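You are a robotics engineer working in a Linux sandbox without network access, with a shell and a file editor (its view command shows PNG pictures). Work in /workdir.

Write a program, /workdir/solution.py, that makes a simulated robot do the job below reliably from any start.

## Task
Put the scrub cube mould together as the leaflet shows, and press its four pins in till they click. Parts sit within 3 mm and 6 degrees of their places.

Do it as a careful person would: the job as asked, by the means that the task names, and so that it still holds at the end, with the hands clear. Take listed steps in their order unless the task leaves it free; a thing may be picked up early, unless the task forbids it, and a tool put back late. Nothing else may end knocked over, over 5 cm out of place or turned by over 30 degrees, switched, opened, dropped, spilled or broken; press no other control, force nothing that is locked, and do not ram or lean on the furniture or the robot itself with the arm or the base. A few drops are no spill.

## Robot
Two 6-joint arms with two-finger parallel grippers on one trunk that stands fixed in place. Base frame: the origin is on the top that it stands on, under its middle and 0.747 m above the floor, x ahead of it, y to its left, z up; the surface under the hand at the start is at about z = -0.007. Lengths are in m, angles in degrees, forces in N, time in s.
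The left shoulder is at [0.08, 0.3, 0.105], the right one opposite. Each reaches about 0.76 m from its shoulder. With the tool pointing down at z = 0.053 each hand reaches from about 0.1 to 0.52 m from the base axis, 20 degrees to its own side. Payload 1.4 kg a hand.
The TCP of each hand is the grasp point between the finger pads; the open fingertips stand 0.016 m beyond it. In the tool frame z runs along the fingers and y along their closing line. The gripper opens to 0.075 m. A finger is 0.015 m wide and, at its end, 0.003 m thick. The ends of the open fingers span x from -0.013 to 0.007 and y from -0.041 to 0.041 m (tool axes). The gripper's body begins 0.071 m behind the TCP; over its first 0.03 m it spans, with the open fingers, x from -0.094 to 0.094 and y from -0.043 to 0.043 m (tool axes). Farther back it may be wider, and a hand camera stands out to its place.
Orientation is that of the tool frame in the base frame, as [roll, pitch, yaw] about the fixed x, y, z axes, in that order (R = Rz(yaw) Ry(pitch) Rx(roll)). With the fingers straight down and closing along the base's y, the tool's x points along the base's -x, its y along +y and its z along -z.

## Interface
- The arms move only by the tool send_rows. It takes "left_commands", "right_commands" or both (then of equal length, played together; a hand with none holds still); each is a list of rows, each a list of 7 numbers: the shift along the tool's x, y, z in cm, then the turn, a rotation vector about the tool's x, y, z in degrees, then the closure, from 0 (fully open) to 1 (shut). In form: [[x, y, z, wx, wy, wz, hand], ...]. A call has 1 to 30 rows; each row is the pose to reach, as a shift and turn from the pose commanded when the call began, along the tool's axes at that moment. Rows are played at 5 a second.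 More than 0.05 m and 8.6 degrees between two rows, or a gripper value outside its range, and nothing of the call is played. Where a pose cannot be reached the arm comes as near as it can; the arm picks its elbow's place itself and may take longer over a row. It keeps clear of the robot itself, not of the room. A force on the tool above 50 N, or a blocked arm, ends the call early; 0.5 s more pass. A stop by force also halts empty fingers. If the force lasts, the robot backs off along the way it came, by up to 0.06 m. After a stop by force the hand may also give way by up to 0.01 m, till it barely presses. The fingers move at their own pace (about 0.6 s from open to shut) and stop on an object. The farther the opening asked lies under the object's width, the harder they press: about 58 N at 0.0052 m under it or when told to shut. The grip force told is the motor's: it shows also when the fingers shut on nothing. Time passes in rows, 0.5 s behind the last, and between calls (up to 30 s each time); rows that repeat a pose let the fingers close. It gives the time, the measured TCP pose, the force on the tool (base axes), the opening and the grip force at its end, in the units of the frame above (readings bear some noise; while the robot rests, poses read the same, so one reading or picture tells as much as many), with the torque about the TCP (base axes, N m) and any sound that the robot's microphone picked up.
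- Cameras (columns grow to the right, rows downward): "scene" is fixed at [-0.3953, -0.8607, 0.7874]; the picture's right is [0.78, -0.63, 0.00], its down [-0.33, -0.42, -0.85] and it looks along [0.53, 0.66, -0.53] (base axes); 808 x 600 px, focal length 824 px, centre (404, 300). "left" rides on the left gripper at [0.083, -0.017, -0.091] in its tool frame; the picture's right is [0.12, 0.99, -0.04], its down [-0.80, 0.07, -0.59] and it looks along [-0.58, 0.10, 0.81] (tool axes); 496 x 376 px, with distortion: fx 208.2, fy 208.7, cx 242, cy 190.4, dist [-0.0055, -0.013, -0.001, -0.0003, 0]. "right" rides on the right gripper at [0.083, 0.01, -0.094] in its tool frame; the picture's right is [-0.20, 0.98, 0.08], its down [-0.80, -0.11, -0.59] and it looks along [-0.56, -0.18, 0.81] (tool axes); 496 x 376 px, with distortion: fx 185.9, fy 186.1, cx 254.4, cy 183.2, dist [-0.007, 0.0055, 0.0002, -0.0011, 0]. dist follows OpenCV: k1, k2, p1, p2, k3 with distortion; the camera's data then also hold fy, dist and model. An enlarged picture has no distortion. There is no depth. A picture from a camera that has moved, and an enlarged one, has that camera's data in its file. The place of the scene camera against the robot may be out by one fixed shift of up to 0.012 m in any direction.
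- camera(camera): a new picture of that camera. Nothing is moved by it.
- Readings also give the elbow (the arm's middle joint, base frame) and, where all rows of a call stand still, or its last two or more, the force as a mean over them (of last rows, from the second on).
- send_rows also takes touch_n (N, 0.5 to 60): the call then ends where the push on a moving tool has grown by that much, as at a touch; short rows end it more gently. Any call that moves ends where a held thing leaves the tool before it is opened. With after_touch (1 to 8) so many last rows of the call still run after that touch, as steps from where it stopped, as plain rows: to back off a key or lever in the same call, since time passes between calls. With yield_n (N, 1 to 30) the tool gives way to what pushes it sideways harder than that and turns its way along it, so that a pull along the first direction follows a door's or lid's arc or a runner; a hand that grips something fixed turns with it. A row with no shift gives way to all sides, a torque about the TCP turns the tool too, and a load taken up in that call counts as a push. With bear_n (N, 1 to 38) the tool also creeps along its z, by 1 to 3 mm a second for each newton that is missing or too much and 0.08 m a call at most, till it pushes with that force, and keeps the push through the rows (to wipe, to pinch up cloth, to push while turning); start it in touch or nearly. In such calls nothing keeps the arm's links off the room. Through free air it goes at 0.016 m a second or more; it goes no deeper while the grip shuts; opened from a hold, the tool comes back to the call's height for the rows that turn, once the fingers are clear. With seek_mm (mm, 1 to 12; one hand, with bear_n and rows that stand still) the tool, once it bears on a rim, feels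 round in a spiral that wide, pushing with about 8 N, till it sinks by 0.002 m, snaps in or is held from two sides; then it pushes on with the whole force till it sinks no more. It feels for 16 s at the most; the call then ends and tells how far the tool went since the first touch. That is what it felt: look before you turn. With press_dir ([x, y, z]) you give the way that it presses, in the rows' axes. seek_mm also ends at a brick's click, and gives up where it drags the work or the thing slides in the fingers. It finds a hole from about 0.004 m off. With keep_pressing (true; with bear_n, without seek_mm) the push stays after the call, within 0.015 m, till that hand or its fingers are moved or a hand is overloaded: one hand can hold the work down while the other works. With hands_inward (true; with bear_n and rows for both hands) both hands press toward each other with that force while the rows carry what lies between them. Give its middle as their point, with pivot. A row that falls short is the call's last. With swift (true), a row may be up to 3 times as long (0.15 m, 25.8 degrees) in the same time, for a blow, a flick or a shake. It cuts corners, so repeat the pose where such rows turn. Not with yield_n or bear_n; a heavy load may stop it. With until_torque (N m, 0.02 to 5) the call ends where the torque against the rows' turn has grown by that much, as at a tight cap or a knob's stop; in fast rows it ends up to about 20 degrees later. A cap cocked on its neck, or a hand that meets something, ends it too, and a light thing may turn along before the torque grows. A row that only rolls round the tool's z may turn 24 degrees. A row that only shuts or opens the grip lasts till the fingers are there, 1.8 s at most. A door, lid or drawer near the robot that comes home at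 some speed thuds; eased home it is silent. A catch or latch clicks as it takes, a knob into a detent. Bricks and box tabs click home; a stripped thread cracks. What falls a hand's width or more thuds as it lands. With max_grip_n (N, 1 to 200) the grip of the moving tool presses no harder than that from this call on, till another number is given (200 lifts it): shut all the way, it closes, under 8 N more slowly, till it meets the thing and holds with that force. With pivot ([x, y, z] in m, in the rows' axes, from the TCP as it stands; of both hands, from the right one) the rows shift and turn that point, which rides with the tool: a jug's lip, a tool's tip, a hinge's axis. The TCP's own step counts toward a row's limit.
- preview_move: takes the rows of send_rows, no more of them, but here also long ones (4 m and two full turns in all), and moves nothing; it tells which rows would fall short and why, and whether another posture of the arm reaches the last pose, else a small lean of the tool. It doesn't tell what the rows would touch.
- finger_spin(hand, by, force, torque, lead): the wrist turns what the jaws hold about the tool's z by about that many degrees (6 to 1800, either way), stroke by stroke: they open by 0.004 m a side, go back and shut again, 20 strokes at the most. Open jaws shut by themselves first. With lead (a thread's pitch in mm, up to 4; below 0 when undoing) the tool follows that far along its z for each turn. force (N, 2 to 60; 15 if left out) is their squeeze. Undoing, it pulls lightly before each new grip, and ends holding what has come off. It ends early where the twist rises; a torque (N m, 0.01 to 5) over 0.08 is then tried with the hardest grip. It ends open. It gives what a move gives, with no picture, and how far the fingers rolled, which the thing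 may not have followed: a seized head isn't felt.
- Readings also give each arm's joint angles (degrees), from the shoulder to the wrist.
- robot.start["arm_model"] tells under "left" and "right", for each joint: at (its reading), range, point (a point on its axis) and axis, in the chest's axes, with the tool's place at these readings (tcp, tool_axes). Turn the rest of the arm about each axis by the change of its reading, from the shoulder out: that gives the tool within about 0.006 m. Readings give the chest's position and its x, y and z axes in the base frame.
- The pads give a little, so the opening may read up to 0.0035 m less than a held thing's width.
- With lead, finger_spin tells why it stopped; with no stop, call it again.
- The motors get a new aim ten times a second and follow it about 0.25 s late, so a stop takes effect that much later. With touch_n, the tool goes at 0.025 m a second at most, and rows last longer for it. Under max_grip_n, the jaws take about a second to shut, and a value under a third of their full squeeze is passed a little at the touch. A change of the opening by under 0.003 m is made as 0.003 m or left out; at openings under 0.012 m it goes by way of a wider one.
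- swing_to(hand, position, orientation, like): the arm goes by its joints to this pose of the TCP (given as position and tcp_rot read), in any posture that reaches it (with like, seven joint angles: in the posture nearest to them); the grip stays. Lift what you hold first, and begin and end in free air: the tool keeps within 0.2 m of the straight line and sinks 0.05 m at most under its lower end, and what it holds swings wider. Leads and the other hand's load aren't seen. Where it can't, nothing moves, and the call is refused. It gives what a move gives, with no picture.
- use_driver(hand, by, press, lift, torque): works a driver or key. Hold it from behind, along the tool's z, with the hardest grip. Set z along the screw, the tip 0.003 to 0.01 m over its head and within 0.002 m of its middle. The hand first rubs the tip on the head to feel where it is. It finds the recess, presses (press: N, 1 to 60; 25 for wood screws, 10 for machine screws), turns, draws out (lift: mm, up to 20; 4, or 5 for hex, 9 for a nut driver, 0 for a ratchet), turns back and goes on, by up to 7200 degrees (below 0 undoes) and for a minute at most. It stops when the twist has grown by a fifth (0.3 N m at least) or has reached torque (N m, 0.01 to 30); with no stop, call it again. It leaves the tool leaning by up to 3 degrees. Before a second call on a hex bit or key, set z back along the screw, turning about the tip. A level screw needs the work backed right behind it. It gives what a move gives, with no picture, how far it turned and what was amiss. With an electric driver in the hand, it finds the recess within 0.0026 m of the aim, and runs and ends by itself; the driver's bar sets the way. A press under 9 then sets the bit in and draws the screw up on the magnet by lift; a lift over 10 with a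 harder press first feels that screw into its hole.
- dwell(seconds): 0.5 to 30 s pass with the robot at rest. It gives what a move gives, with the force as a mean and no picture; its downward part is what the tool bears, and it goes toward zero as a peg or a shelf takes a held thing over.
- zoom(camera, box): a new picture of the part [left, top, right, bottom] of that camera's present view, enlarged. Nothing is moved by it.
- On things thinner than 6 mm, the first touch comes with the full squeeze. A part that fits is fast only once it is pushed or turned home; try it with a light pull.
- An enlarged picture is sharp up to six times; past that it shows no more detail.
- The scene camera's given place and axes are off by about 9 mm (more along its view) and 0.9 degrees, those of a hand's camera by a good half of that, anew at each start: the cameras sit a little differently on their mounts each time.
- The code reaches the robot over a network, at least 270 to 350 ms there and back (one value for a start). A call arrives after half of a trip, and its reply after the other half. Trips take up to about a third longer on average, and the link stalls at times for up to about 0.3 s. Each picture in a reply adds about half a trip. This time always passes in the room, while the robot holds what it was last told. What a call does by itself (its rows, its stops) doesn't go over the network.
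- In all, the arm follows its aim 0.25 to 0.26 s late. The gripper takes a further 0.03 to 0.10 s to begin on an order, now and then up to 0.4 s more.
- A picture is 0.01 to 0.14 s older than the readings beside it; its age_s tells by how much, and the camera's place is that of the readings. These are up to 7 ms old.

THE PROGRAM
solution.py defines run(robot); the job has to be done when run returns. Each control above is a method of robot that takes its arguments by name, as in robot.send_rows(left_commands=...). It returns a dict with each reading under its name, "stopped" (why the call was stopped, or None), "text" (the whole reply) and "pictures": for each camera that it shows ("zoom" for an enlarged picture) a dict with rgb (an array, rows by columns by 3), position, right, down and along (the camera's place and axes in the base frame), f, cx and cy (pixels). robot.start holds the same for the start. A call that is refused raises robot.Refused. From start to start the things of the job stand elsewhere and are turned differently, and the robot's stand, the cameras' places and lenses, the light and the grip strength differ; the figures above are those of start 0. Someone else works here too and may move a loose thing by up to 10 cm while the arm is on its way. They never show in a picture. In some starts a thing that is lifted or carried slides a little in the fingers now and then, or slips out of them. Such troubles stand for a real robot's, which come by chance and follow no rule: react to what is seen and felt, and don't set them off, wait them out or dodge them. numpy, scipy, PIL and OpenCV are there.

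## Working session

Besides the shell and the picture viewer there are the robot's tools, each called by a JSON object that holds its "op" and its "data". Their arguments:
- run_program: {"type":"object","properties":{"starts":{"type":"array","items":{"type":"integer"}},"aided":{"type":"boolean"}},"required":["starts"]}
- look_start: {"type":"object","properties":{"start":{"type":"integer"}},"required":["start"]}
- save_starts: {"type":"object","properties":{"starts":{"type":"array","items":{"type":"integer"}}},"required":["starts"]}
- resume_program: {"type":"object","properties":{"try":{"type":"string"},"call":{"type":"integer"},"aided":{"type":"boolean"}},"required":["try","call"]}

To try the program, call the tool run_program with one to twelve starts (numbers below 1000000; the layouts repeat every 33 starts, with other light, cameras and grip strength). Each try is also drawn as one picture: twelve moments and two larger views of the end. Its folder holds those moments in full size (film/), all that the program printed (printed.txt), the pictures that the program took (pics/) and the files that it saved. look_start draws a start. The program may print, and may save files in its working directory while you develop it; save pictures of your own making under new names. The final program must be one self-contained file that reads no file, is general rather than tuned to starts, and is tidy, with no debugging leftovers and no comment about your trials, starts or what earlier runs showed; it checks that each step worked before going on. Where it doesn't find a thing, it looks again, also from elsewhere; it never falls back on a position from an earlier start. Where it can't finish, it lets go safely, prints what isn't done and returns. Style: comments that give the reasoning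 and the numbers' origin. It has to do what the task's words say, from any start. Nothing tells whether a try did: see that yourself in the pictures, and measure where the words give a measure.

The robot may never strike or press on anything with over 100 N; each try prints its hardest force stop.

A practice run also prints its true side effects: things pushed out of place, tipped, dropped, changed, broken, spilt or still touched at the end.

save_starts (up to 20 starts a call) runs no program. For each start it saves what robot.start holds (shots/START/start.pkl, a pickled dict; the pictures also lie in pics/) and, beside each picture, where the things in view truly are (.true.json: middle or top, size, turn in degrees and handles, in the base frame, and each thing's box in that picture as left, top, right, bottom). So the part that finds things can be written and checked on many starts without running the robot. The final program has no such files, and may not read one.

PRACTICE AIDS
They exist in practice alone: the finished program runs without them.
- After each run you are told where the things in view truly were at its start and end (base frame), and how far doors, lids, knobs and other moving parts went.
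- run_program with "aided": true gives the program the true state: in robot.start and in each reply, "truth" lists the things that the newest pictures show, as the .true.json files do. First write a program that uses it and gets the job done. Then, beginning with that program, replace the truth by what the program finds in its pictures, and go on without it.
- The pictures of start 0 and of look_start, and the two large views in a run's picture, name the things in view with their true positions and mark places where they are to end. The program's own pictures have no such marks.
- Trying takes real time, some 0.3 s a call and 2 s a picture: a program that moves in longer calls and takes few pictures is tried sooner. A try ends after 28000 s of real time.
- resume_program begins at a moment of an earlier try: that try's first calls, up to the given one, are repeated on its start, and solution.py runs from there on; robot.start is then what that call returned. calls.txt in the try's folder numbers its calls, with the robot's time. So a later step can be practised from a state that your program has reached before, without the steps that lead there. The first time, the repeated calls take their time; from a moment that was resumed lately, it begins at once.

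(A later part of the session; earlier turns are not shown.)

View /workdir/v/show.png

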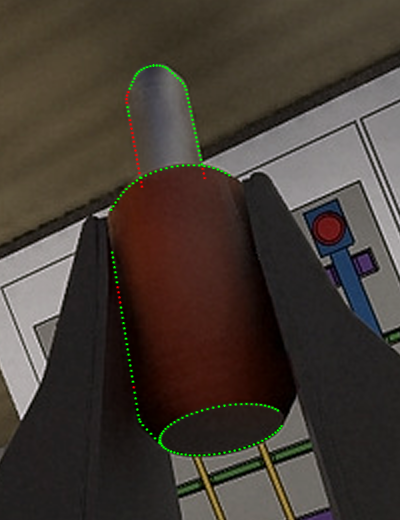

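```bash
cd /workdir && ls && cat build.sh && wc -l src/*
```

```text
__pycache__
build.sh
dev.py
exp
mkresume.py
mont.py
pics
runs
shots
show.py
solution.py
src
start0
tab.py
v
#!/bin/bash
# usage: build.sh file1 file2 ... -> dev solution.py with logger
cat "$@" src/z_log.py > solution.py && python3 -m py_compile solution.py
   84 src/a_kin.py
  171 src/b_shapes.py
  203 src/c_vision.py
  210 src/d_arm.py
  104 src/e_room.py
  156 src/f_find.py
  205 src/g_bench.py
   71 src/h_plan.py
  179 src/i_hands.py
  143 src/j_job.py
   46 src/z_log.py
 1572 total
```

```bash
cd /workdir && cat src/a_*.py src/b_*.py src/c_*.py
```

```text
"""Put the scrub cube mould together and press its four pins home.

The fits are closer than the arms' readings are true, so the hand cameras do the measuring. Edge models of the
parts are fitted to the pictures: first the base's, from several sides, which tells how each arm errs; then each
part's before it is gripped; then the held part's and the mould's in one picture, to steer the one into the other.
Lengths are in m and angles in radians unless MM or DEG stands beside them. Poses are 4 x 4 matrices.
"""
import copy
import itertools
import math
from typing import NamedTuple

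import cv2
import numpy as np
from numpy.linalg import inv
from scipy.optimize import least_squares
from scipy.spatial.transform import Rotation

MM, DEG = 0.001, math.pi / 180
X, Y, Z = 0, 1, 2


class Setback(Exception):
    """A step has not worked; it may on another attempt."""


# ---------------------------------------------------------------- poses

def norm(v):
    return np.linalg.norm(v, axis=-1)


def unit(v):
    return np.asarray(v, float) / np.expand_dims(norm(v) + 1e-12, -1)


def frame(axes=np.eye(3), origin=(0, 0, 0)):
    pose = np.zeros(np.broadcast_shapes(np.shape(axes)[:-2], np.shape(origin)[:-1]) + (4, 4))
    pose[..., :3, :3], pose[..., :3, 3], pose[..., 3, 3] = axes, origin, 1
    return pose


def shift(x=0.0, y=0.0, z=0.0):
    return frame(origin=np.stack(np.broadcast_arrays(x, y, z), -1))


def turn(axis, angle):
    pose = frame(origin=np.zeros(np.shape(angle) + (3,)))
    i, j = (axis + 1) % 3, (axis + 2) % 3
    pose[..., i, i] = pose[..., j, j] = np.cos(angle)
    pose[..., j, i], pose[..., i, j] = np.sin(angle), -np.sin(angle)
    return pose


def motion(x):
    """The pose given by a shift and a rotation vector; twist is the reverse."""
    return frame(cv2.Rodrigues(np.array(x[3:6], float))[0], x[:3])


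def twist(pose):
    return np.concatenate([pose[..., :3, 3], Rotation.from_matrix(pose[..., :3, :3]).as_rotvec()], -1)


def nudged(pose, x):
    """The pose shifted along the room's axes and turned about them, round its own origin; gap is the reverse."""
    return frame(motion(x)[:3, :3] @ pose[:3, :3], pose[:3, 3] + x[:3])


def gap(pose, goal):
    return twist(frame(goal[:3, :3] @ pose[:3, :3].T, goal[:3, 3] - pose[:3, 3]))


def apply(pose, points):
    moved = np.asarray(points, float) @ np.swapaxes(pose[..., :3, :3], -1, -2)
    return moved + (pose[:3, 3] if pose.ndim == 2 else pose[..., None, :3, 3])


def grid(*values):
    """Every combination of the values, one array for each argument."""
    return np.array(list(itertools.product(*values)), float).T


def yaw_of(pose):
    return math.atan2(pose[Y, X], pose[X, X])


# ---------------------------------------------------------------- the kit

# Sizes in mm of a kit of scale 1, measured on enlarged pictures; a kit's own scale is found at run time.
# Base: origin in the middle of its top, x along the grooves. Plate: origin in the middle of its foot, x along it.
BASE_HALF = (108.4, 105.4)
BASE_HEIGHT = 18.0
GROOVE_DEPTH = 10.0
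CHAMFER = 1.1
GROOVES = [(-63.3, 10.7), (-20.1, 4.7), (20.1, 4.7), (63.3, 10.7)]  # middle, width
GROOVE_HALF_LENGTH = 99.0
HOLE = (83.4, 88.4)
HOLE_RADIUS = 4.4
NOTCH_DEPTH = 18.3
LEAD_IN = (1.6, 4.0)
UP_NOTCHES = [(-83.4, 11.4), (-40.2, 5.4), (0.0, 5.4), (40.2, 5.4), (83.4, 11.4)]
DOWN_NOTCHES = [(-63.3, 11.2), (-20.1, 5.2), (20.1, 5.2), (63.3, 11.2)]
EAR = (101.4, 10.0, 10.0)  # outer end, half width, height
# Pin: origin in the middle of its head, z toward the head's top. Profiles are given as (radius, z).
HEAD_RADIUS, HEAD_HALF, SHAFT_RADIUS, PIN_TIP = 9.03, 15.6, 4.0, -35.6
PIN_HEAD = [(7.7, -HEAD_HALF), (HEAD_RADIUS, -13.8), (HEAD_RADIUS, 12.4), (7.1, HEAD_HALF)]
PIN_SHAFT = [(2.5, PIN_TIP), (SHAFT_RADIUS, -32.6), (SHAFT_RADIUS, -HEAD_HALF)]
PIN_PROUD = 6.0  # how far above its place a pin rests before it is pressed
TRAY = (115.5, 118.0, 5.0, 8.0)  # half length, half width, heights of the floor and the rim
TRAY_SLOTS = (-40.0, 3.0, 46.0, 89.0)
RACK = (-88.0, 90.0, 11.0, 29.0)  # middle, half length, half width, top
RACK_HOLES = (-75.0, -25.0, 25.0, 75.0)
# In the leaflet's order: colour, half length, thickness, height, whether the notches open upward, whether it has ears.
PLATES = {"side wall": ("purple", 98.4, 10.0, 46.2, True, False), "long divider": ("green", 98.4, 4.0, 46.2, True, False),
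          "end wall": ("blue", 75.3, 10.0, 36.2, False, True), "cross divider": ("yellow", 75.3, 4.0, 36.2, False, False)}


class Shape:
    """Points along a part's edges, each with the two faces that meet there; boxes that fill it; hulls that hold it."""

    def __init__(self, name, colour, scale):
        self.name, self.colour, self.unit = name, colour, scale * MM
        self.rows, self.boxes, self.hulls = [], [], []

    def edge(self, a, b, n1, n2, convex=True, spacing=2.5):
        a, b, n1, n2 = (np.array(v, float) for v in (a, b, n1, n2))
        n1, n2, along = unit(n1), unit(n2), unit(b - a)
        sign = -1.0 if convex else 1.0
        into1, into2 = sign * unit(n2 - n1 * (n1 @ n2)), sign * unit(n1 - n2 * (n1 @ n2))
        count = max(1, round(norm(b - a) / spacing))
        for k in range(count):
            self.rows.append([(a + (b - a) * (k + 0.5) / count) * self.unit, along, n1, n2, into1, into2])

    def prism(self, outline, half):
        """A plate with this anticlockwise x-z outline, from y = -half to half."""
        outline = np.array(outline, float)
        steps = np.roll(outline, -1, 0) - outline
        normals = [(dz, 0, -dx) for dx, dz in steps]
        for i, (x, z) in enumerate(outline):
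            x2, z2 = outline[i] + steps[i]
            for side in (-1, 1):
                self.edge((x, side * half, z), (x2, side * half, z2), normals[i], (0, side, 0))
            convex = steps[i - 1][0] * steps[i][1] > steps[i - 1][1] * steps[i][0]
            self.edge((x, 0.7 - half, z), (x, half - 0.7, z), normals[i - 1], normals[i], convex, 1.0)

    def mouth(self, corners, top, spacing=2.5):
        """A chamfered opening in a top face; corners run anticlockwise round its bore."""
        for a, b in zip(corners, np.roll(corners, -1, 0)):
            inward = unit([a[1] - b[1], b[0] - a[0], 0])
            slope = inward + (0, 0, 1)
            self.edge((*a, top - CHAMFER), (*b, top - CHAMFER), slope, inward, True, spacing)
            self.edge((*a, top) - CHAMFER * inward, (*b, top) - CHAMFER * inward, (0, 0, 1), slope, True, spacing)

    def hole(self, x, y, top):
        turn = np.linspace(0, 2 * np.pi, 20, endpoint=False)
        self.mouth(np.c_[x + HOLE_RADIUS * np.cos(turn), y + HOLE_RADIUS * np.sin(turn)], top)

    def finish(self):
        self.points, self.along, self.n1, self.n2, self.into1, self.into2 = np.reshape(self.rows, (-1, 6, 3)).swapaxes(0, 1)
        self.boxes, self.hulls = (np.reshape(boxes, (-1, 2, 3)) * self.unit for boxes in (self.boxes, self.hulls))
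        return self


def base_shape(scale):
    shape = Shape("base", "white", scale)
    a, b = BASE_HALF
    for side in (-1, 1):
        shape.edge((-a, side * b, 0), (a, side * b, 0), (0, 0, 1), (0, side, 0))
        shape.edge((side * a, -b, 0), (side * a, b, 0), (0, 0, 1), (side, 0, 0))
        for other in (-1, 1):
            shape.hole(side * HOLE[0], other * HOLE[1], 0)
    for y, width in GROOVES:
        shape.mouth(np.array([(-1, -1), (1, -1), (1, 1), (-1, 1)]) * (GROOVE_HALF_LENGTH, width / 2) + (0, y), 0, 3.5)
    shape.boxes.append([(-a, -b, -BASE_HEIGHT), (a, b, -CHAMFER)])
    shape.hulls.append([(-a, -b, -BASE_HEIGHT), (a, b, 0)])
    return shape.finish()


def plate_shape(name, scale):
    colour, half_length, thickness, height, notches_up, ears = PLATES[name]
    shape = Shape(name, colour, scale)
    half = thickness / 2
    outline, left = [(-half_length, 0)], -half_length
    boxes = [(-half_length, half_length, NOTCH_DEPTH, height)]
    for x, width in UP_NOTCHES if notches_up else DOWN_NOTCHES:
        a, b = x - width / 2, x + width / 2
        outline += [(a - LEAD_IN[0], 0), (a, LEAD_IN[1]), (a, NOTCH_DEPTH), (b, NOTCH_DEPTH), (b, LEAD_IN[1]), (b + LEAD_IN[0], 0)]
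        boxes += [(left, a, LEAD_IN[1], NOTCH_DEPTH + 1), (left + LEAD_IN[0], a - LEAD_IN[0], 0, NOTCH_DEPTH)]
        left = b
    boxes += [(left, half_length, LEAD_IN[1], NOTCH_DEPTH + 1), (left + LEAD_IN[0], half_length, 0, NOTCH_DEPTH)]
    outline += [(half_length, 0), (half_length, height), (-half_length, height)]
    if notches_up:
        outline = [(x, height - z) for x, z in outline[::-1]]
        boxes = [(a, b, height - top, height - foot) for a, b, foot, top in boxes]
    shape.prism(outline, half)
    shape.boxes = [[(a, -half, foot), (b, half, top)] for a, b, foot, top in boxes]
    shape.hulls.append([(-half_length, -half, 0), (half_length, half, height)])
    if ears:
        for a, b in ((-EAR[0], -half_length), (half_length, EAR[0])):
            shape.prism([(a, 0), (b, 0), (b, EAR[2]), (a, EAR[2])], EAR[1])
            shape.hole(math.copysign(HOLE[1], a), 0, EAR[2])
            shape.boxes.append([(a, -EAR[1], 0), (b, EAR[1], EAR[2] - CHAMFER)])
            shape.hulls.append([(a, -EAR[1], 0), (b, EAR[1], EAR[2])])
    shape.half_length, shape.thickness, shape.height = np.array([half_length, thickness, height]) * shape.unit
    return shape.finish()


def pin_shape(scale):
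    shape = Shape("pin", "red", scale)
    for profile in (PIN_HEAD, PIN_SHAFT):
        rim = [(r, 0, z) for r, z in profile]
        normals = [(0, 0, -1), *[(dz, 0, -dr) for dr, dz in np.diff(profile, axis=0)], (0, 0, 1)]
        for angle in np.arange(0, 360, 10) * DEG:
            here, following = (apply(turn(Z, angle + step * DEG), rim) for step in (0, 10))
            before, after = (apply(turn(Z, angle + step * DEG), normals) for step in (-5, 5))
            for i in range(len(rim) - (profile is PIN_SHAFT)):
                shape.edge(here[i], following[i], after[i], after[i + 1], spacing=0.7)
            for i in range(1, len(rim)):
                shape.edge(here[i - 1], here[i], before[i], after[i], spacing=0.7)
    shape.boxes += [[(-x, -y, -14), (x, y, 12.4)] for x, y in ((6.2, 6.2), (8, 3.5), (3.5, 8))]
    shape.hulls += [[(-r, -r, foot), (r, r, HEAD_HALF)] for r, foot in ((8.5, -HEAD_HALF), (SHAFT_RADIUS, PIN_TIP))]
    shape.thickness = 2 * HEAD_RADIUS * shape.unit
    return shape.finish()


def tray_shape(scale):
    """The tray of the long plates, with its rim, their holders and the pins' rack; x runs along the plates."""
    shape = Shape("tray", None, scale)
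    a, b, floor, rim = TRAY
    shape.hulls = [[(-a, -b, 0), (a, b, floor)], [(-RACK[1], RACK[0] - RACK[2], 0), (RACK[1], RACK[0] + RACK[2], RACK[3])],
                   [(-a, -b, 0), (a, 4 - b, rim)], [(-a, b - 4, 0), (a, b, rim)],
                   [(-a, -b, 0), (4 - a, b, rim)], [(a - 4, -b, 0), (a, b, rim)]]
    shape.hulls += [[(x - 7, y - 8, 0), (x + 7, y + 8, 18)] for x in (-42, 42) for y in TRAY_SLOTS]
    return shape.finish()


def fingertips_shape(width):
    """The ends of the two fingers as their own camera sees them, in the tool's frame."""
    shape = Shape("fingertips", "black", 1.0)
    for side in (-1, 1):
        y = side * width / 2 / MM
        shape.edge((7, y + side * 3.2, 14.5), (7, y + side * 6.8, -6), (1, 0, 0), (0, side, 0.15), spacing=1.5)
        shape.edge((7, y + side, 16), (7, y + side * 2, 16), (1, 0, 0), (0, 0, 1), spacing=0.2)
        shape.edge((5, y, 15.5), (-3, y, 15.5), (0, -side, 0), (0, 0, 1), spacing=1.0)
        shape.edge((-6.3, y, 13), (-21.7, y, -6), (0, -side, 0), (-1, 0, 1), spacing=1.7)
    return shape.finish()


class Part(NamedTuple):
    shape: Shape
    pose: np.ndarray


def hulls_of(parts):
    return [(part.pose, low, high) for part in parts for low, high in part.shape.hulls]


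# ---------------------------------------------------------------- pictures

def colour_strength(rgb, colour):
    """Grows with the light on a face of this colour, and is nil on other colours."""
    r, g, b = rgb[..., 0], rgb[..., 1], rgb[..., 2]
    if colour == "any":
        strength = 20 * np.sqrt(rgb + 10)
    elif colour == "white":
        strength = (r + g + b) / 3 - 0.7 * (rgb.max(-1) - rgb.min(-1))
    elif colour == "black":
        strength = 255 - rgb.max(-1)
    elif colour == "purple":
        strength = np.minimum(b - g, 4 * (r - g))
    elif colour == "green":
        strength = g - np.maximum(r, b)
    elif colour == "blue":
        strength = np.minimum(b - r, 4 * np.minimum(g - r, b - g))
    elif colour == "yellow":
        strength = np.minimum(r, g) - b
    else:
        strength = r - g - np.abs(g - b)
    return np.maximum(strength, 0)


class Picture:
    def __init__(self, data, gains=(1, 1, 1)):
        self.rgb = data["rgb"].astype(np.float32) * np.float32(gains)
        self.size = np.array(self.rgb.shape[1::-1])
        self.f, self.centre = data["f"], np.array([data["cx"], data["cy"]]) - 0.5
        axes = np.c_[data["right"], data["down"], data["along"]]
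        self.pose = frame(Rotation.from_matrix(axes).as_matrix(), data["position"])
        self.hidden = np.zeros(self.rgb.shape[:2], np.uint8)
        self.maps = {}
        self.index = dbg_index()

    def strength(self, colour, blur=0.6):
        if (colour, blur) not in self.maps:
            self.maps[colour, blur] = colour_strength(cv2.GaussianBlur(self.rgb, (0, 0), blur), colour)
        return self.maps[colour, blur]

    def pixels(self, in_camera):
        return in_camera[..., :2] / np.maximum(in_camera[..., 2:], 0.005) * self.f + self.centre

    def project(self, points):
        return self.pixels(apply(inv(self.pose), points))

    def ray(self, uv):
        return unit(self.pose[:3, :3] @ np.r_[(np.asarray(uv) - self.centre) / self.f, 1.0])

    def hide(self, in_camera, margin):
        """Mark what a convex piece of the gripper covers; the fingertips are about 0.13 m from the camera."""
        hull = cv2.convexHull(np.int32(self.pixels(in_camera).round()))
        cv2.fillConvexPoly(self.hidden, hull, 1)
        cv2.polylines(self.hidden, [hull], True, 1, round(2 * margin / 0.13 * self.f) + 1)

    def shows(self, uv, margin=3):
        inside = np.all((uv > margin) & (uv < self.size - 1 - margin), -1)
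        at = np.clip(uv, 0, self.size - 1).round().astype(int)
        return inside & (self.hidden[at[..., 1], at[..., 0]] == 0)


def sample(image, uv):
    flat = np.float32(uv).reshape(-1, uv.shape[-2], 2)
    values = cv2.remap(image, flat, None, cv2.INTER_LINEAR, borderMode=cv2.BORDER_REPLICATE)
    return values.reshape(uv.shape[:-1] + image.shape[2:])


def blocked(eye, points, boxes):
    """Which sight lines from the eye to the points pass through one of the boxes."""
    rays = points - eye
    rays = np.where(np.abs(rays) < 1e-9, 1e-9, rays)[:, None]
    a, b = (boxes[:, 0] + 0.2 * MM - eye) / rays, (boxes[:, 1] - 0.2 * MM - eye) / rays
    enter, leave = np.minimum(a, b).max(2), np.maximum(a, b).min(2)
    return np.any((enter < leave) & (enter < 1) & (leave > 0), 1)


class Outline:
    """The edge points of a shape that a picture should show, with the way in which its colour falls off at each."""

    def __init__(self, picture, shape, pose, others=()):
        self.picture, self.colour = picture, shape.colour
        eye = apply(inv(pose), picture.pose[:3, 3])
        sight = eye - shape.points
        front1, front2 = (shape.n1 * sight).sum(1) > 0, (shape.n2 * sight).sum(1) > 0
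        # Light comes from above: of two visible faces the one that looks more upward is the brighter.
        brighter = (shape.n1 - shape.n2) @ pose[Z, :3]
        convex = (shape.into1 * shape.n2).sum(1) < 0
        crease = (shape.n1 * shape.n2).sum(1) < 0.75 if shape.name == "pin" else np.abs(brighter) > 0.5
        use = np.where(front1 & front2, crease, (front1 | front2) & convex)
        points = apply(pose, shape.points)
        index = np.flatnonzero(use & picture.shows(picture.project(points)))
        index = index[~blocked(eye, shape.points[index], shape.boxes)]
        for other, other_pose in others:
            # Other parts are taken a little thick, as an edge right beside one can't be told from that part's own.
            boxes = other.boxes + np.array([[-MM], [MM]]) * (other.name != "base")
            index = index[~blocked(apply(inv(other_pose), picture.pose[:3, 3]), apply(inv(other_pose), points[index]), boxes)]
        self.points, points = shape.points[index], points[index]
        self.uv = picture.project(points)
        into = np.where(np.where(front1 & front2, brighter > 0, front1)[:, None], shape.into1, shape.into2)
        along, into = (picture.project(points + MM * way[index] @ pose[:3, :3].T) - self.uv for way in (shape.along, into))
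        normals = unit(along[:, ::-1] * (1, -1))
        self.normals = normals * np.where((normals * into).sum(1) > 0, -1, 1)[:, None]

    def match(self, reach):
        """Look up to reach pixels across each edge for the place where the colour falls off most."""
        self.found = np.zeros(len(self.uv), bool)
        self.target = np.zeros(len(self.uv))
        if len(self.uv) < 5:
            return self
        step = 0.5 if reach <= 6 else 1.0
        offsets = np.arange(-reach - 2 * step, reach + 2.1 * step, step)
        # A pin is glossy and its shaft grey, so once its red has been found, any change of colour marks its edges.
        glossy = self.colour == "red" and reach <= 6
        image = self.picture.strength("any", 0.9) if glossy else self.picture.strength(self.colour, 0.6 if reach <= 6 else 1.2)
        profile = sample(image, self.uv[:, None] + offsets[:, None] * self.normals[:, None])
        fall = (profile[:, :-2] - profile[:, 2:]) / (2 * step)
        fall = norm(fall) - 1 if glossy else fall
        middle, offsets = fall[:, 1:-1], offsets[2:-2]
        peaks = np.where((middle >= fall[:, :-2]) & (middle >= fall[:, 2:]), middle, 0)
        best = (peaks * np.exp(-0.7 * (offsets / reach) ** 2)).argmax(1)
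        rows = np.arange(len(best))
        a, b, c = fall[rows, best], peaks[rows, best], fall[rows, best + 2]
        shift = offsets[best] + step * np.clip(0.5 * (c - a) / np.maximum(2 * b - a - c, 1e-6), -0.5, 0.5)
        self.found = b > max(2.5, 0.12 * np.percentile(b, 85))
        self.target = (self.uv * self.normals).sum(1) + shift
        return self

    def misses(self, pose):
        """Pixels by which the matched edges are missed with the shape at this pose."""
        return ((self.picture.project(apply(pose, self.points)) * self.normals).sum(1) - self.target)[self.found]


# Pixels. Neighbouring points of an edge err alike, so each counts for less than its own scatter of 0.3 would say.
EDGE_NOISE = 1.2


def fit(pictures, members, guess, doubts, reach, others=()):
    """Lay the edges of a rigid group of shapes on those in the pictures.

    members and others are lists of (shape, pose), the members' poses in the group's frame; others only hide things.
    doubts tells how far the guess may be out along and about its own axes (mm, degrees), reach how far from the
    guess edges are looked for (mm). Gives the group's pose and the share of its edges that were found there.
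    """
    # A seventh unknown is the part of a pixel by which blur and shading make every outline too wide or too narrow.
    prior = np.diag(np.r_[doubts * np.repeat([MM, DEG], 3), 0.5] ** -2.0)
    pixels = reach * MM * max(picture.f / norm(picture.pose[:3, 3] - guess[:3, 3]) for picture in pictures)
    reaches = [*np.geomspace(max(pixels, 3), 2.5, 2 + round(2 * math.log(max(pixels, 3) / 2.5))), 2.5]
    x = np.zeros(7)
    for pixels in reaches:
        placed = [(shape, guess @ motion(x) @ offset) for shape, offset in members]
        outlines = [(Outline(picture, *placed[i], [*placed[:i], *placed[i + 1:], *others]).match(pixels), members[i][1])
                    for picture in pictures for i in range(len(members))]

        def misses(x):
            pose = guess @ motion(x)
            return np.concatenate([outline.misses(pose @ offset) for outline, offset in outlines]) + x[6]

        for _ in range(3):
            missed = misses(x)
            slopes = np.stack([(misses(x + step) - missed) / 1e-6 for step in 1e-6 * np.eye(7)])
            weighted = slopes / (1 + (2.5 * missed / pixels) ** 2) ** 2 / EDGE_NOISE ** 2
            x -= np.linalg.solve(weighted @ slopes.T + prior, weighted @ missed + prior @ x)
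    keep("fit", x=x, guess=guess, doubts=doubts, reach=reach, members=[(s.name, p) for s, p in members], others=[(s.name, p) for s, p in others], uv=[(o.picture.index, np.float32(o.uv), o.found) for o, _ in outlines])
    return guess @ motion(x), np.sum(1 / (1 + (misses(x) / 1.4) ** 4)) / max(20, sum(len(outline.uv) for outline, _ in outlines))


def best_fit(pictures, shape, guesses, doubts, reach, others=()):
    fits = [fit(pictures, [Part(shape, np.eye(4))], guess, doubts, reach, others) for guess in guesses]
    return max(fits, key=lambda result: result[1])


def sweep(picture, image, height, pitch, yaws, respond, least, count):
    """Search a level plane of the table for a pattern, at these yaws.

    respond gets the image laid on the plane, pitch apart and NaN where unseen, and scores each place. Gives the best
    places that score more than least and lie well apart, as (score, pose).
    """
    seen = np.where(picture.hidden > 0, np.nan, image).astype(np.float32)
    table = grid(np.arange(TABLE[0][X], TABLE[1][X], 0.02), np.arange(TABLE[0][Y], TABLE[1][Y], 0.02), [height]).T
    table = table[picture.shows(picture.project(table))]
    peaks = []
    for yaw in yaws if len(table) else ():
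        corners = apply(turn(Z, -yaw), table)
        plane = turn(Z, yaw) @ frame(origin=corners.min(0) - (0.02, 0.02, 0))
        to_camera = (inv(picture.pose) @ plane)[:3, [X, Y, 3]] * (pitch, pitch, 1)
        to_pixels = np.array([[picture.f, 0, picture.centre[0]], [0, picture.f, picture.centre[1]], [0, 0, 1]]) @ to_camera
        size = ((np.ptp(corners[:, :2], axis=0) + 0.04) / pitch).astype(int)
        scores = respond(cv2.warpPerspective(seen, to_pixels, size, flags=cv2.INTER_LINEAR | cv2.WARP_INVERSE_MAP,
                                             borderValue=math.nan))
        rows, columns = np.nonzero((scores == cv2.dilate(scores, np.ones((9, 25)))) & (scores > least))
        places = apply(plane, np.c_[columns, rows, 0 * rows] * pitch)
        on_table = np.all((places[:, :2] > TABLE[0]) & (places[:, :2] < TABLE[1]), 1)
        peaks += zip(scores[rows, columns][on_table], places[on_table], itertools.repeat(yaw))
    best = []
    for score, place, yaw in sorted(peaks, key=lambda peak: -peak[0]):
        if len(best) < count and all(np.any(np.abs(apply(inv(pose), place)[:2]) > (0.11, 0.008)) for _, pose in best):
            best.append((score, shift(*place) @ turn(Z, yaw)))
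    return best


TABLE = ((0.05, -0.6), (0.5, 0.75))  # the part of the table that the arms reach, short of the leaflet
```

```bash
cd /workdir && cat src/d_*.py src/e_*.py
```

```text
# ---------------------------------------------------------------- the arms

# From arm_model, with the upper arm upright, the forearm level and the tool down: for each joint the step from the
# joint before, its axis, and its reading in that posture. The seven readings include one of a joint that isn't there.
JOINTS = [0, 1, 3, 4, 5, 6]
SHOULDER_REACH, UPPER_ARM, FOREARM, WRIST_DROP = 0.02, 0.264, (0.245, 0.060), 0.074
LINKS = [(shift(), Z), (shift(x=SHOULDER_REACH), Y), (shift(z=UPPER_ARM), Y), (shift(FOREARM[0], 0, FOREARM[1]), Y),
         (shift(z=-WRIST_DROP), X), (shift(), Z)]
UPRIGHT = np.array([0, 0, 90, 90, 90, 0]) * DEG
WRIST_TO_TOOL = shift(-0.044, 0, -0.1663) @ turn(Y, math.pi)
FULL_OPENING = 0.075
FINGERTIP = 0.016
# The links' weights (link, centre, kg) are estimates; how far each joint sags beyond its reading for each N m of
# their torque was fitted to hand-camera pictures of the base.
WEIGHTS = [(1, (0, 0, 0.132), 1.2), (2, (0.122, 0, 0.03), 0.9), (3, (0.04, 0, -0.074), 0.45), (4, (0, 0, -0.035), 0.35),
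           (5, (0, 0, -0.086), 0.6)]
SAG = np.array([0, 0.08, 0.08, 0.38, 0.8, 0]) * DEG
STIFFNESS = np.array([80, 80, 80, 10, 10, 10])  # N m for each radian that a joint lags its command, measured by pressing


class Arm:
    """One arm. Poses given to it and told by it are true ones, as far as its calibration knows."""

    def __init__(self, robot, hand):
        self.robot, self.hand = robot, hand
        start, side = robot.start, 1 if hand == "left" else -1
        model = start["arm_model"][hand]
        self.senses = np.array([-side, 1, 1, 1, side, side])
        self.limits = np.array(model["range"])[JOINTS] * DEG
        self.shoulder = shift(model["point"][0][X], model["point"][0][Y], start["chest position"][Z])
        self.joint_errors, self.mount_error, self.foot_error = np.zeros(6), np.eye(4), np.eye(4)
        self.calibrated, self.gains = False, np.ones(3)
        self.opening, self.held, self.hold = FULL_OPENING, None, None  # hold: the held part's pose in the tool
        self.read(start)
        self.command = None
        self.lens = Picture(start["pictures"][hand])
        self.told_mount = inv(self.reading) @ self.lens.pose

    def links(self, joints):
        """The frames of the six links and of the tool."""
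        angles, frames = (joints - UPRIGHT) * self.senses, [self.shoulder]
        for i, (step, axis) in enumerate(LINKS):
            frames.append(frames[-1] @ step @ turn(axis, angles[..., i]))
        return frames[1:] + [frames[-1] @ WRIST_TO_TOOL]

    def pose_at(self, joints):
        return self.links(joints)[-1]

    def joints_for(self, pose):
        """The one posture, elbow up, that the joints' ranges may allow; NaN where the arm is too short."""
        wrist = inv(self.shoulder) @ pose @ inv(WRIST_TO_TOOL)
        heading = np.arctan2(wrist[..., Y, 3], wrist[..., X, 3])
        w = turn(Z, -heading) @ wrist
        pitch, roll = np.arctan2(w[..., 0, 2], w[..., 2, 2]), -np.arcsin(np.clip(w[..., 1, 2], -1, 1))
        spin = np.arctan2(w[..., 1, 0], w[..., 1, 1])
        out, up = w[..., X, 3] - SHOULDER_REACH + WRIST_DROP * np.sin(pitch), w[..., Z, 3] + WRIST_DROP * np.cos(pitch)
        span = np.hypot(out, up)
        cosine = (UPPER_ARM ** 2 + span ** 2 - norm(FOREARM) ** 2) / (2 * UPPER_ARM * span)
        upper = np.arctan2(out, up) - np.where(np.abs(cosine) < 1, np.arccos(np.clip(cosine, -1, 1)), np.nan)
        fore = math.atan2(FOREARM[1], FOREARM[0]) - np.arctan2(up - UPPER_ARM * np.cos(upper), out - UPPER_ARM * np.sin(upper))
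        return np.stack([heading, upper, fore - upper, pitch - fore, roll, spin], -1) * self.senses + UPRIGHT

    def slack(self, joints):
        """How far a true posture is from the nearest end of a joint's range."""
        read = joints - self.joint_errors
        return np.nan_to_num(np.minimum(read - self.limits[:, 0], self.limits[:, 1] - read).min(-1), nan=-1.0)

    def torques(self, joints, loads):
        """The torques about the joints from forces on the links, each given as (link, point in it, force)."""
        links, torques = self.links(joints), np.zeros(6)
        origins = np.array([link[:3, 3] for link in links[:6]])
        axes = np.array([link[:3, axis] for link, (_, axis) in zip(links, LINKS)]) * self.senses[:, None]
        for link, point, force in loads:
            torques += (np.cross(apply(links[link], point) - origins, force) * axes).sum(1) * (np.arange(6) <= link)
        return torques

    def sag(self, joints):
        return SAG * self.torques(joints, [(link, centre, (0, 0, -9.81 * mass)) for link, centre, mass in WEIGHTS])

    @property
    def joints(self):
        read = self.joints_for(self.reading)
        return read + self.joint_errors + self.sag(read)

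    @property
    def pose(self):
        return self.pose_at(self.joints)

    @property
    def mount(self):
        return self.told_mount @ self.mount_error

    def reading_for(self, joints):
        read = joints - self.joint_errors
        return self.pose_at(read - self.sag(read))

    def read(self, reply):
        axes = Rotation.from_euler("xyz", reply[self.hand + "_tcp_rot"], degrees=True).as_matrix()
        self.reading = self.foot_error @ frame(axes, reply[self.hand + "_position"])
        self.width, self.force = reply[self.hand + "_gripper_width"], np.array(reply[self.hand + "_force"])
        self.reply = reply

    def anchor(self):
        """Rows count from the commanded pose, which isn't told, at the start or after a stop; this sets it."""
        self.command, told = self.reading, inv(self.foot_error) @ self.reading
        angles = Rotation.from_matrix(told[:3, :3]).as_euler("xyz", degrees=True)
        self.read(self.robot.swing_to(hand=self.hand, position=told[:3, 3].tolist(), orientation=angles.tolist()))

    def restand(self, change):
        """Take it that the whole arm stands this much elsewhere on the table."""
        self.foot_error, self.shoulder, self.reading, self.command = (
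            change @ pose for pose in (self.foot_error, self.shoulder, self.reading, self.command))

    def play(self, commands, **options):
        """Send these commanded poses as rows."""
        if self.command is None:
            self.anchor()
        # Twenty rows turn by less than half a turn, so their rotation vectors don't wrap round.
        for first in range(0, len(commands), 20):
            part = np.array(commands[first:first + 20])
            steps = twist(inv(self.command) @ part)
            rows = np.c_[steps[:, :3] * 100, steps[:, 3:] / DEG, np.full(len(part), 1 - self.opening / FULL_OPENING)]
            self.read(self.robot.send_rows(**{self.hand + "_commands": rows.tolist()}, **options))
            self.command = part[-1]
            if self.reply["stopped"] or "out of reach" in self.reply["text"]:
                dbg("STOP", self.reply["stopped"], [l for l in self.reply["text"].split("\n") if not l.startswith(("left_", "right_", "chest", "time"))])
                self.command = None
                raise Setback(f"the {self.hand} arm was stopped: {self.reply['stopped'] or 'out of reach'}")

    def steps(self, start, end, length=0.03, angle=7 * DEG):
        """Postures on the joints' straight way, with the tool moving no farther than this between them."""
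        poses = self.pose_at(np.linspace(start, end, 11))
        moves = twist(inv(poses[:-1]) @ poses[1:])
        count = math.ceil(10 * max(norm(moves[:, :3]).max() / length, norm(moves[:, 3:]).max() / angle) + 1e-6)
        return np.linspace(start, end, count + 1)[1:]

    def follow(self, postures):
        way = np.concatenate([self.steps(a, b) for a, b in zip([self.joints] + postures, postures)])
        self.play([self.reading_for(joints) for joints in (*way, way[-1], way[-1])])

    def slide(self, goal, step=0.01):
        """Go straight to a nearby pose."""
        start = self.pose
        way = gap(start, goal)
        count = math.ceil(max(norm(way[:3]) / step, norm(way[3:]) / (5 * DEG)) + 1e-6)
        postures = self.joints_for(np.array([nudged(start, way * k / count) for k in range(1, count + 1)]))
        if self.slack(postures).min() < 0:
            raise Setback(f"the {self.hand} arm doesn't reach")
        self.play([self.reading_for(joints) for joints in postures])

    def nudge(self, goal):
        """Make up for the millimetres by which friction keeps the tool from its command."""
        # Correcting it all, or the least tilt, would only make the sticking joints hunt.
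        way = gap(self.pose, goal)
        way[3:5] *= np.abs(way[3:5]) > 0.6 * DEG
        self.play([nudged(self.command, 0.8 * way)])

    def sink(self, depth):
        """Lower the command slowly, keeping what nudges have added to it."""
        count = math.ceil(abs(depth) / 0.003 + 1e-6)
        self.play(shift(z=-depth * np.arange(1, count + 1) / count) @ self.command)

    def push(self, joints, forces):
        """Command the soft joints so far beyond this posture that the fingertips press down with each force in turn."""
        lead = self.torques(joints, [(6, (0, 0, FINGERTIP), (0, 0, -1))]) / STIFFNESS
        self.play(self.pose_at(np.clip(joints + np.outer(forces, lead), *(self.limits + (DEG, -DEG)).T)))

    def set_opening(self, opening, **options):
        if self.command is None:
            self.anchor()
        self.opening = opening
        self.play([self.command] * 3, **options)

    def look(self, around=None):
        """A picture without distortion; enlarged to show little more than these points, if any are given."""
        size = self.lens.size
        low, high = np.zeros(2), size
        if around is not None:
            uv = self.lens.pixels(apply(inv(self.pose @ self.mount), around))
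            part = size * np.clip(((np.ptp(uv, axis=0) + 30) / size).max(), 1 / 5, 1)
            low = np.clip((uv.min(0) + uv.max(0) - part) / 2, 0, size - part)
            high = low + part
        reply = self.robot.zoom(camera=self.hand, box=[int(v) for v in (*low, *high)])
        picture = Picture(reply["pictures"]["zoom"], self.gains)
        self.reading = self.foot_error @ picture.pose @ inv(self.told_mount)
        picture.pose = self.pose @ self.mount
        for piece in gripper_pieces(self.width):
            if around is not None and self.held is not None:
                # Of what lies between the fingers, only their fronts hide anything.
                picture.hide(apply(inv(self.mount), piece[piece[:, X] > 0]), 0.5 * MM)
            else:
                picture.hide(apply(inv(self.mount), piece), 1.5 * MM if self.calibrated else 6 * MM)
        keep("pic", pose=picture.pose, gains=self.gains, mount=self.mount, width=self.width, hand=self.hand, hidden=np.packbits(picture.hidden))
        return picture


def finger_section(z):
    """A finger at this z of the tool, measured on pictures (mm): its front, its back and its thickness."""
    return 7.0, np.interp(z, (-63, -52, -10, 16), (-88, -88, -27, -4)), np.interp(z, (-63, -53, -11, 16), (24, 24, 7.7, 3))


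def gripper_pieces(width):
    """The corners of convex pieces that make up what the hand's camera sees of its gripper."""
    pieces = [grid((-92, 11), (-50, 50), (-88, -58)).T * MM]
    for side, ends in itertools.product((-1, 1), ((16, -11), (-11, -53, -63))):
        pieces.append(np.array([(x, side * (width / 2 / MM + y), z) for z in ends for x in finger_section(z)[:2]
                                for y in (0, finger_section(z)[2] + 1)]) * MM)
    return pieces


# ---------------------------------------------------------------- keeping clear

FAR = 0.03  # clearances beyond this aren't told apart
SLACK = 2 * DEG  # kept from the joints' ends, for corrections
# Spheres round the arm's links (link, x, y, z, radius), from pictures of the robot.
LINK_SPHERES = [(0, 0, 0, -0.06, 0.05), (1, 0, 0, 0, 0.055), (1, 0, 0, 0.07, 0.045), (1, 0, 0, 0.14, 0.045),
                (1, 0, 0, 0.2, 0.045), (2, 0.01, 0, 0.02, 0.06), (2, 0.1, 0, 0.06, 0.04), (2, 0.17, 0, 0.06, 0.04),
                (3, 0, 0, 0, 0.048), (3, 0.068, 0, -0.074, 0.042), (4, 0, 0, 0, 0.04), (5, 0, 0, -0.055, 0.036)]
# What stands in the same place at every start, as (pose, low corner, high corner): the post between the arms, and
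# a leaning wall in front of the leaflet and the other things at the back of the table.
FIXTURES = [(shift(), (-0.3, -0.055, -0.1), (0.055, 0.055, 1.0)),
            (shift(x=0.47) @ turn(Y, 25 * DEG), (0, -1, -0.1), (0.5, 1, 0.6))]


def gripper_spheres(arm, width):
    """Spheres (x, y, z, radius) that fill the fingers, the gripper's body and the camera, in the tool's frame."""
    spheres = [(x, y, -77, 17) for x in (-78, -54, -30, -6) for y in (-28, 0, 28)]
    for side, z in itertools.product((-1, 1), (15, 12, 9, 6, 3, 0, -4, -8, -13, -19, -27, -37, -50)):
        front, back, thickness = finger_section(z)
        r = thickness / 2
        spheres += [(x, side * (width / 2 / MM + r), z, r)
                    for x in np.linspace(back + r, front - r, 1 + math.ceil((front - back - 2 * r) / max(4.5, 2.5 * r)))]
    camera = arm.mount[:3, 3] / MM
    spheres += [(*(camera - 8 * arm.mount[:3, Z]), 25), (50, camera[Y] / 2, -112, 18), (15, 0, -112, 18)]
    return np.array(spheres) * MM


def arm_spheres(arm, joints, width, load=np.zeros((0, 4))):
    """Centres (posture, sphere, xyz) and radii of the spheres round the arm and its load, the arm's own first."""
    links, at_tool = arm.links(joints), np.r_[gripper_spheres(arm, width), load]
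    centres = [apply(links[sphere[0]], [sphere[1:4]]) for sphere in LINK_SPHERES] + [apply(links[-1], at_tool[:, :3])]
    return np.concatenate(centres, 1), np.r_[[sphere[4] for sphere in LINK_SPHERES], at_tool[:, 3]]


def clearance(arm, joints, width, boxes, load=np.zeros((0, 4))):
    """For each posture, the least distance of the arm, from its forearm on, and its load to the boxes."""
    centres, radii = arm_spheres(arm, joints, width, load)
    own, own_radii, centres, radii = centres[:, :5], radii[:5], centres[:, 7:], radii[7:]
    distances = np.full(centres.shape[:2], FAR)
    for k in range(5):
        distances = np.minimum(distances, norm(centres - own[:, k, None]) - radii - own_radii[k])
    radii = np.broadcast_to(radii, distances.shape)
    bottoms = centres[..., Z] - radii - FAR
    for pose, low, high in boxes:
        near = bottoms < apply(pose, grid(*zip(low, high)).T)[:, Z].max()
        local = apply(inv(pose), centres[near])
        beyond = np.maximum(low - local, local - high)
        signed = norm(np.maximum(beyond, 0)) + np.minimum(beyond.max(1), 0)
        distances[near] = np.minimum(distances[near], signed - radii[near])
    return distances.min(1, initial=FAR)


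def load_of(arm):
    return np.zeros((0, 4)) if arm.held is None else np.pad(apply(arm.hold, arm.held.points[::4]), ((0, 0), (0, 1)))


def route(arm, goal, boxes):
    """The corners of a clear way to the goal posture: the straight one, else the shortest of many detours."""
    if arm.slack(goal) < 0:
        raise Setback(f"the {arm.hand} arm doesn't reach")
    start, load = arm.joints, load_of(arm)
    ends = clearance(arm, np.array([start, goal]), arm.width, boxes, load)
    random = np.random.default_rng(0)
    ways = [[goal]]
    for size in np.linspace(4, 45, 400) * DEG:
        aside = size * random.normal(size=6) * (0.5, 1, 1, 1, 0.5, 0.5)
        first, last = np.sort(random.uniform(-0.3, 1.3, 2)).clip(0, 1)
        corners = [start + share * (goal - start) + aside for share in (first, last)]
        ways.append([*np.clip(corners, *(arm.limits + (SLACK, -SLACK)).T + arm.joint_errors), goal])
    for wanted, growth in ((0.02, 0.2), (0.008, 0.05)):
        for way in ways:
            postures = np.concatenate([arm.steps(a, b, 0.008, 3 * DEG) for a, b in zip([start] + way, way)])
            gone = 0.008 * growth * np.arange(len(postures))
            needed = np.minimum(wanted, np.minimum(ends[0] + gone, ends[1] + gone[::-1]) - 2 * MM)
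            if all(np.all(clearance(arm, postures[part], arm.width, boxes, load) > needed[part])
                   for part in (slice(0, None, 5), slice(None))):
                return way
    raise Setback(f"no clear way for the {arm.hand} arm")


def pointing_down(heading, lean=0.0, roll=0.0):
    """The tool's axes with its camera's side toward the heading; a lean swings the fingertips to that side."""
    return turn(Z, heading) @ turn(X, math.pi + roll) @ turn(Y, lean)


def viewpoints(arm, target, distances, boxes):
    """Clear postures that show the target, and the sight line from each."""
    heading, lean, roll, distance = grid(np.arange(0, 360, 15) * DEG, np.arange(-20, 51, 14) * DEG,
                                         np.arange(-28, 29, 14) * DEG, distances)
    postures, sights = np.zeros((0, 6)), np.zeros((0, 3))
    # In the tool's frame: just beyond the fingertips is best; near the arm's own foot, beside or between them must do.
    for sight in unit([(-0.47, 0, 1), (-0.5, 0.5, 1), (-0.5, -0.5, 1), (-1.0, 0, 1)]):
        poses = shift(*target) @ pointing_down(heading, lean, roll) @ frame(origin=-arm.mount[:3, 3] - np.outer(distance, sight))
        joints, lines = arm.joints_for(poses), poses[:, :3, :3] @ sight
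        good = np.flatnonzero((arm.slack(joints) > 2 * SLACK) & (lines[:, Z] < -0.7))
        good = good[clearance(arm, joints[good], arm.width, boxes, load_of(arm)) > 0.02]
        postures, sights = np.r_[postures, joints[good]], np.r_[sights, lines[good]]
        if len(postures) >= 12:
            break
    if not len(postures):
        raise Setback(f"the {arm.hand} camera can't be brought to look there")
    return postures, sights
```

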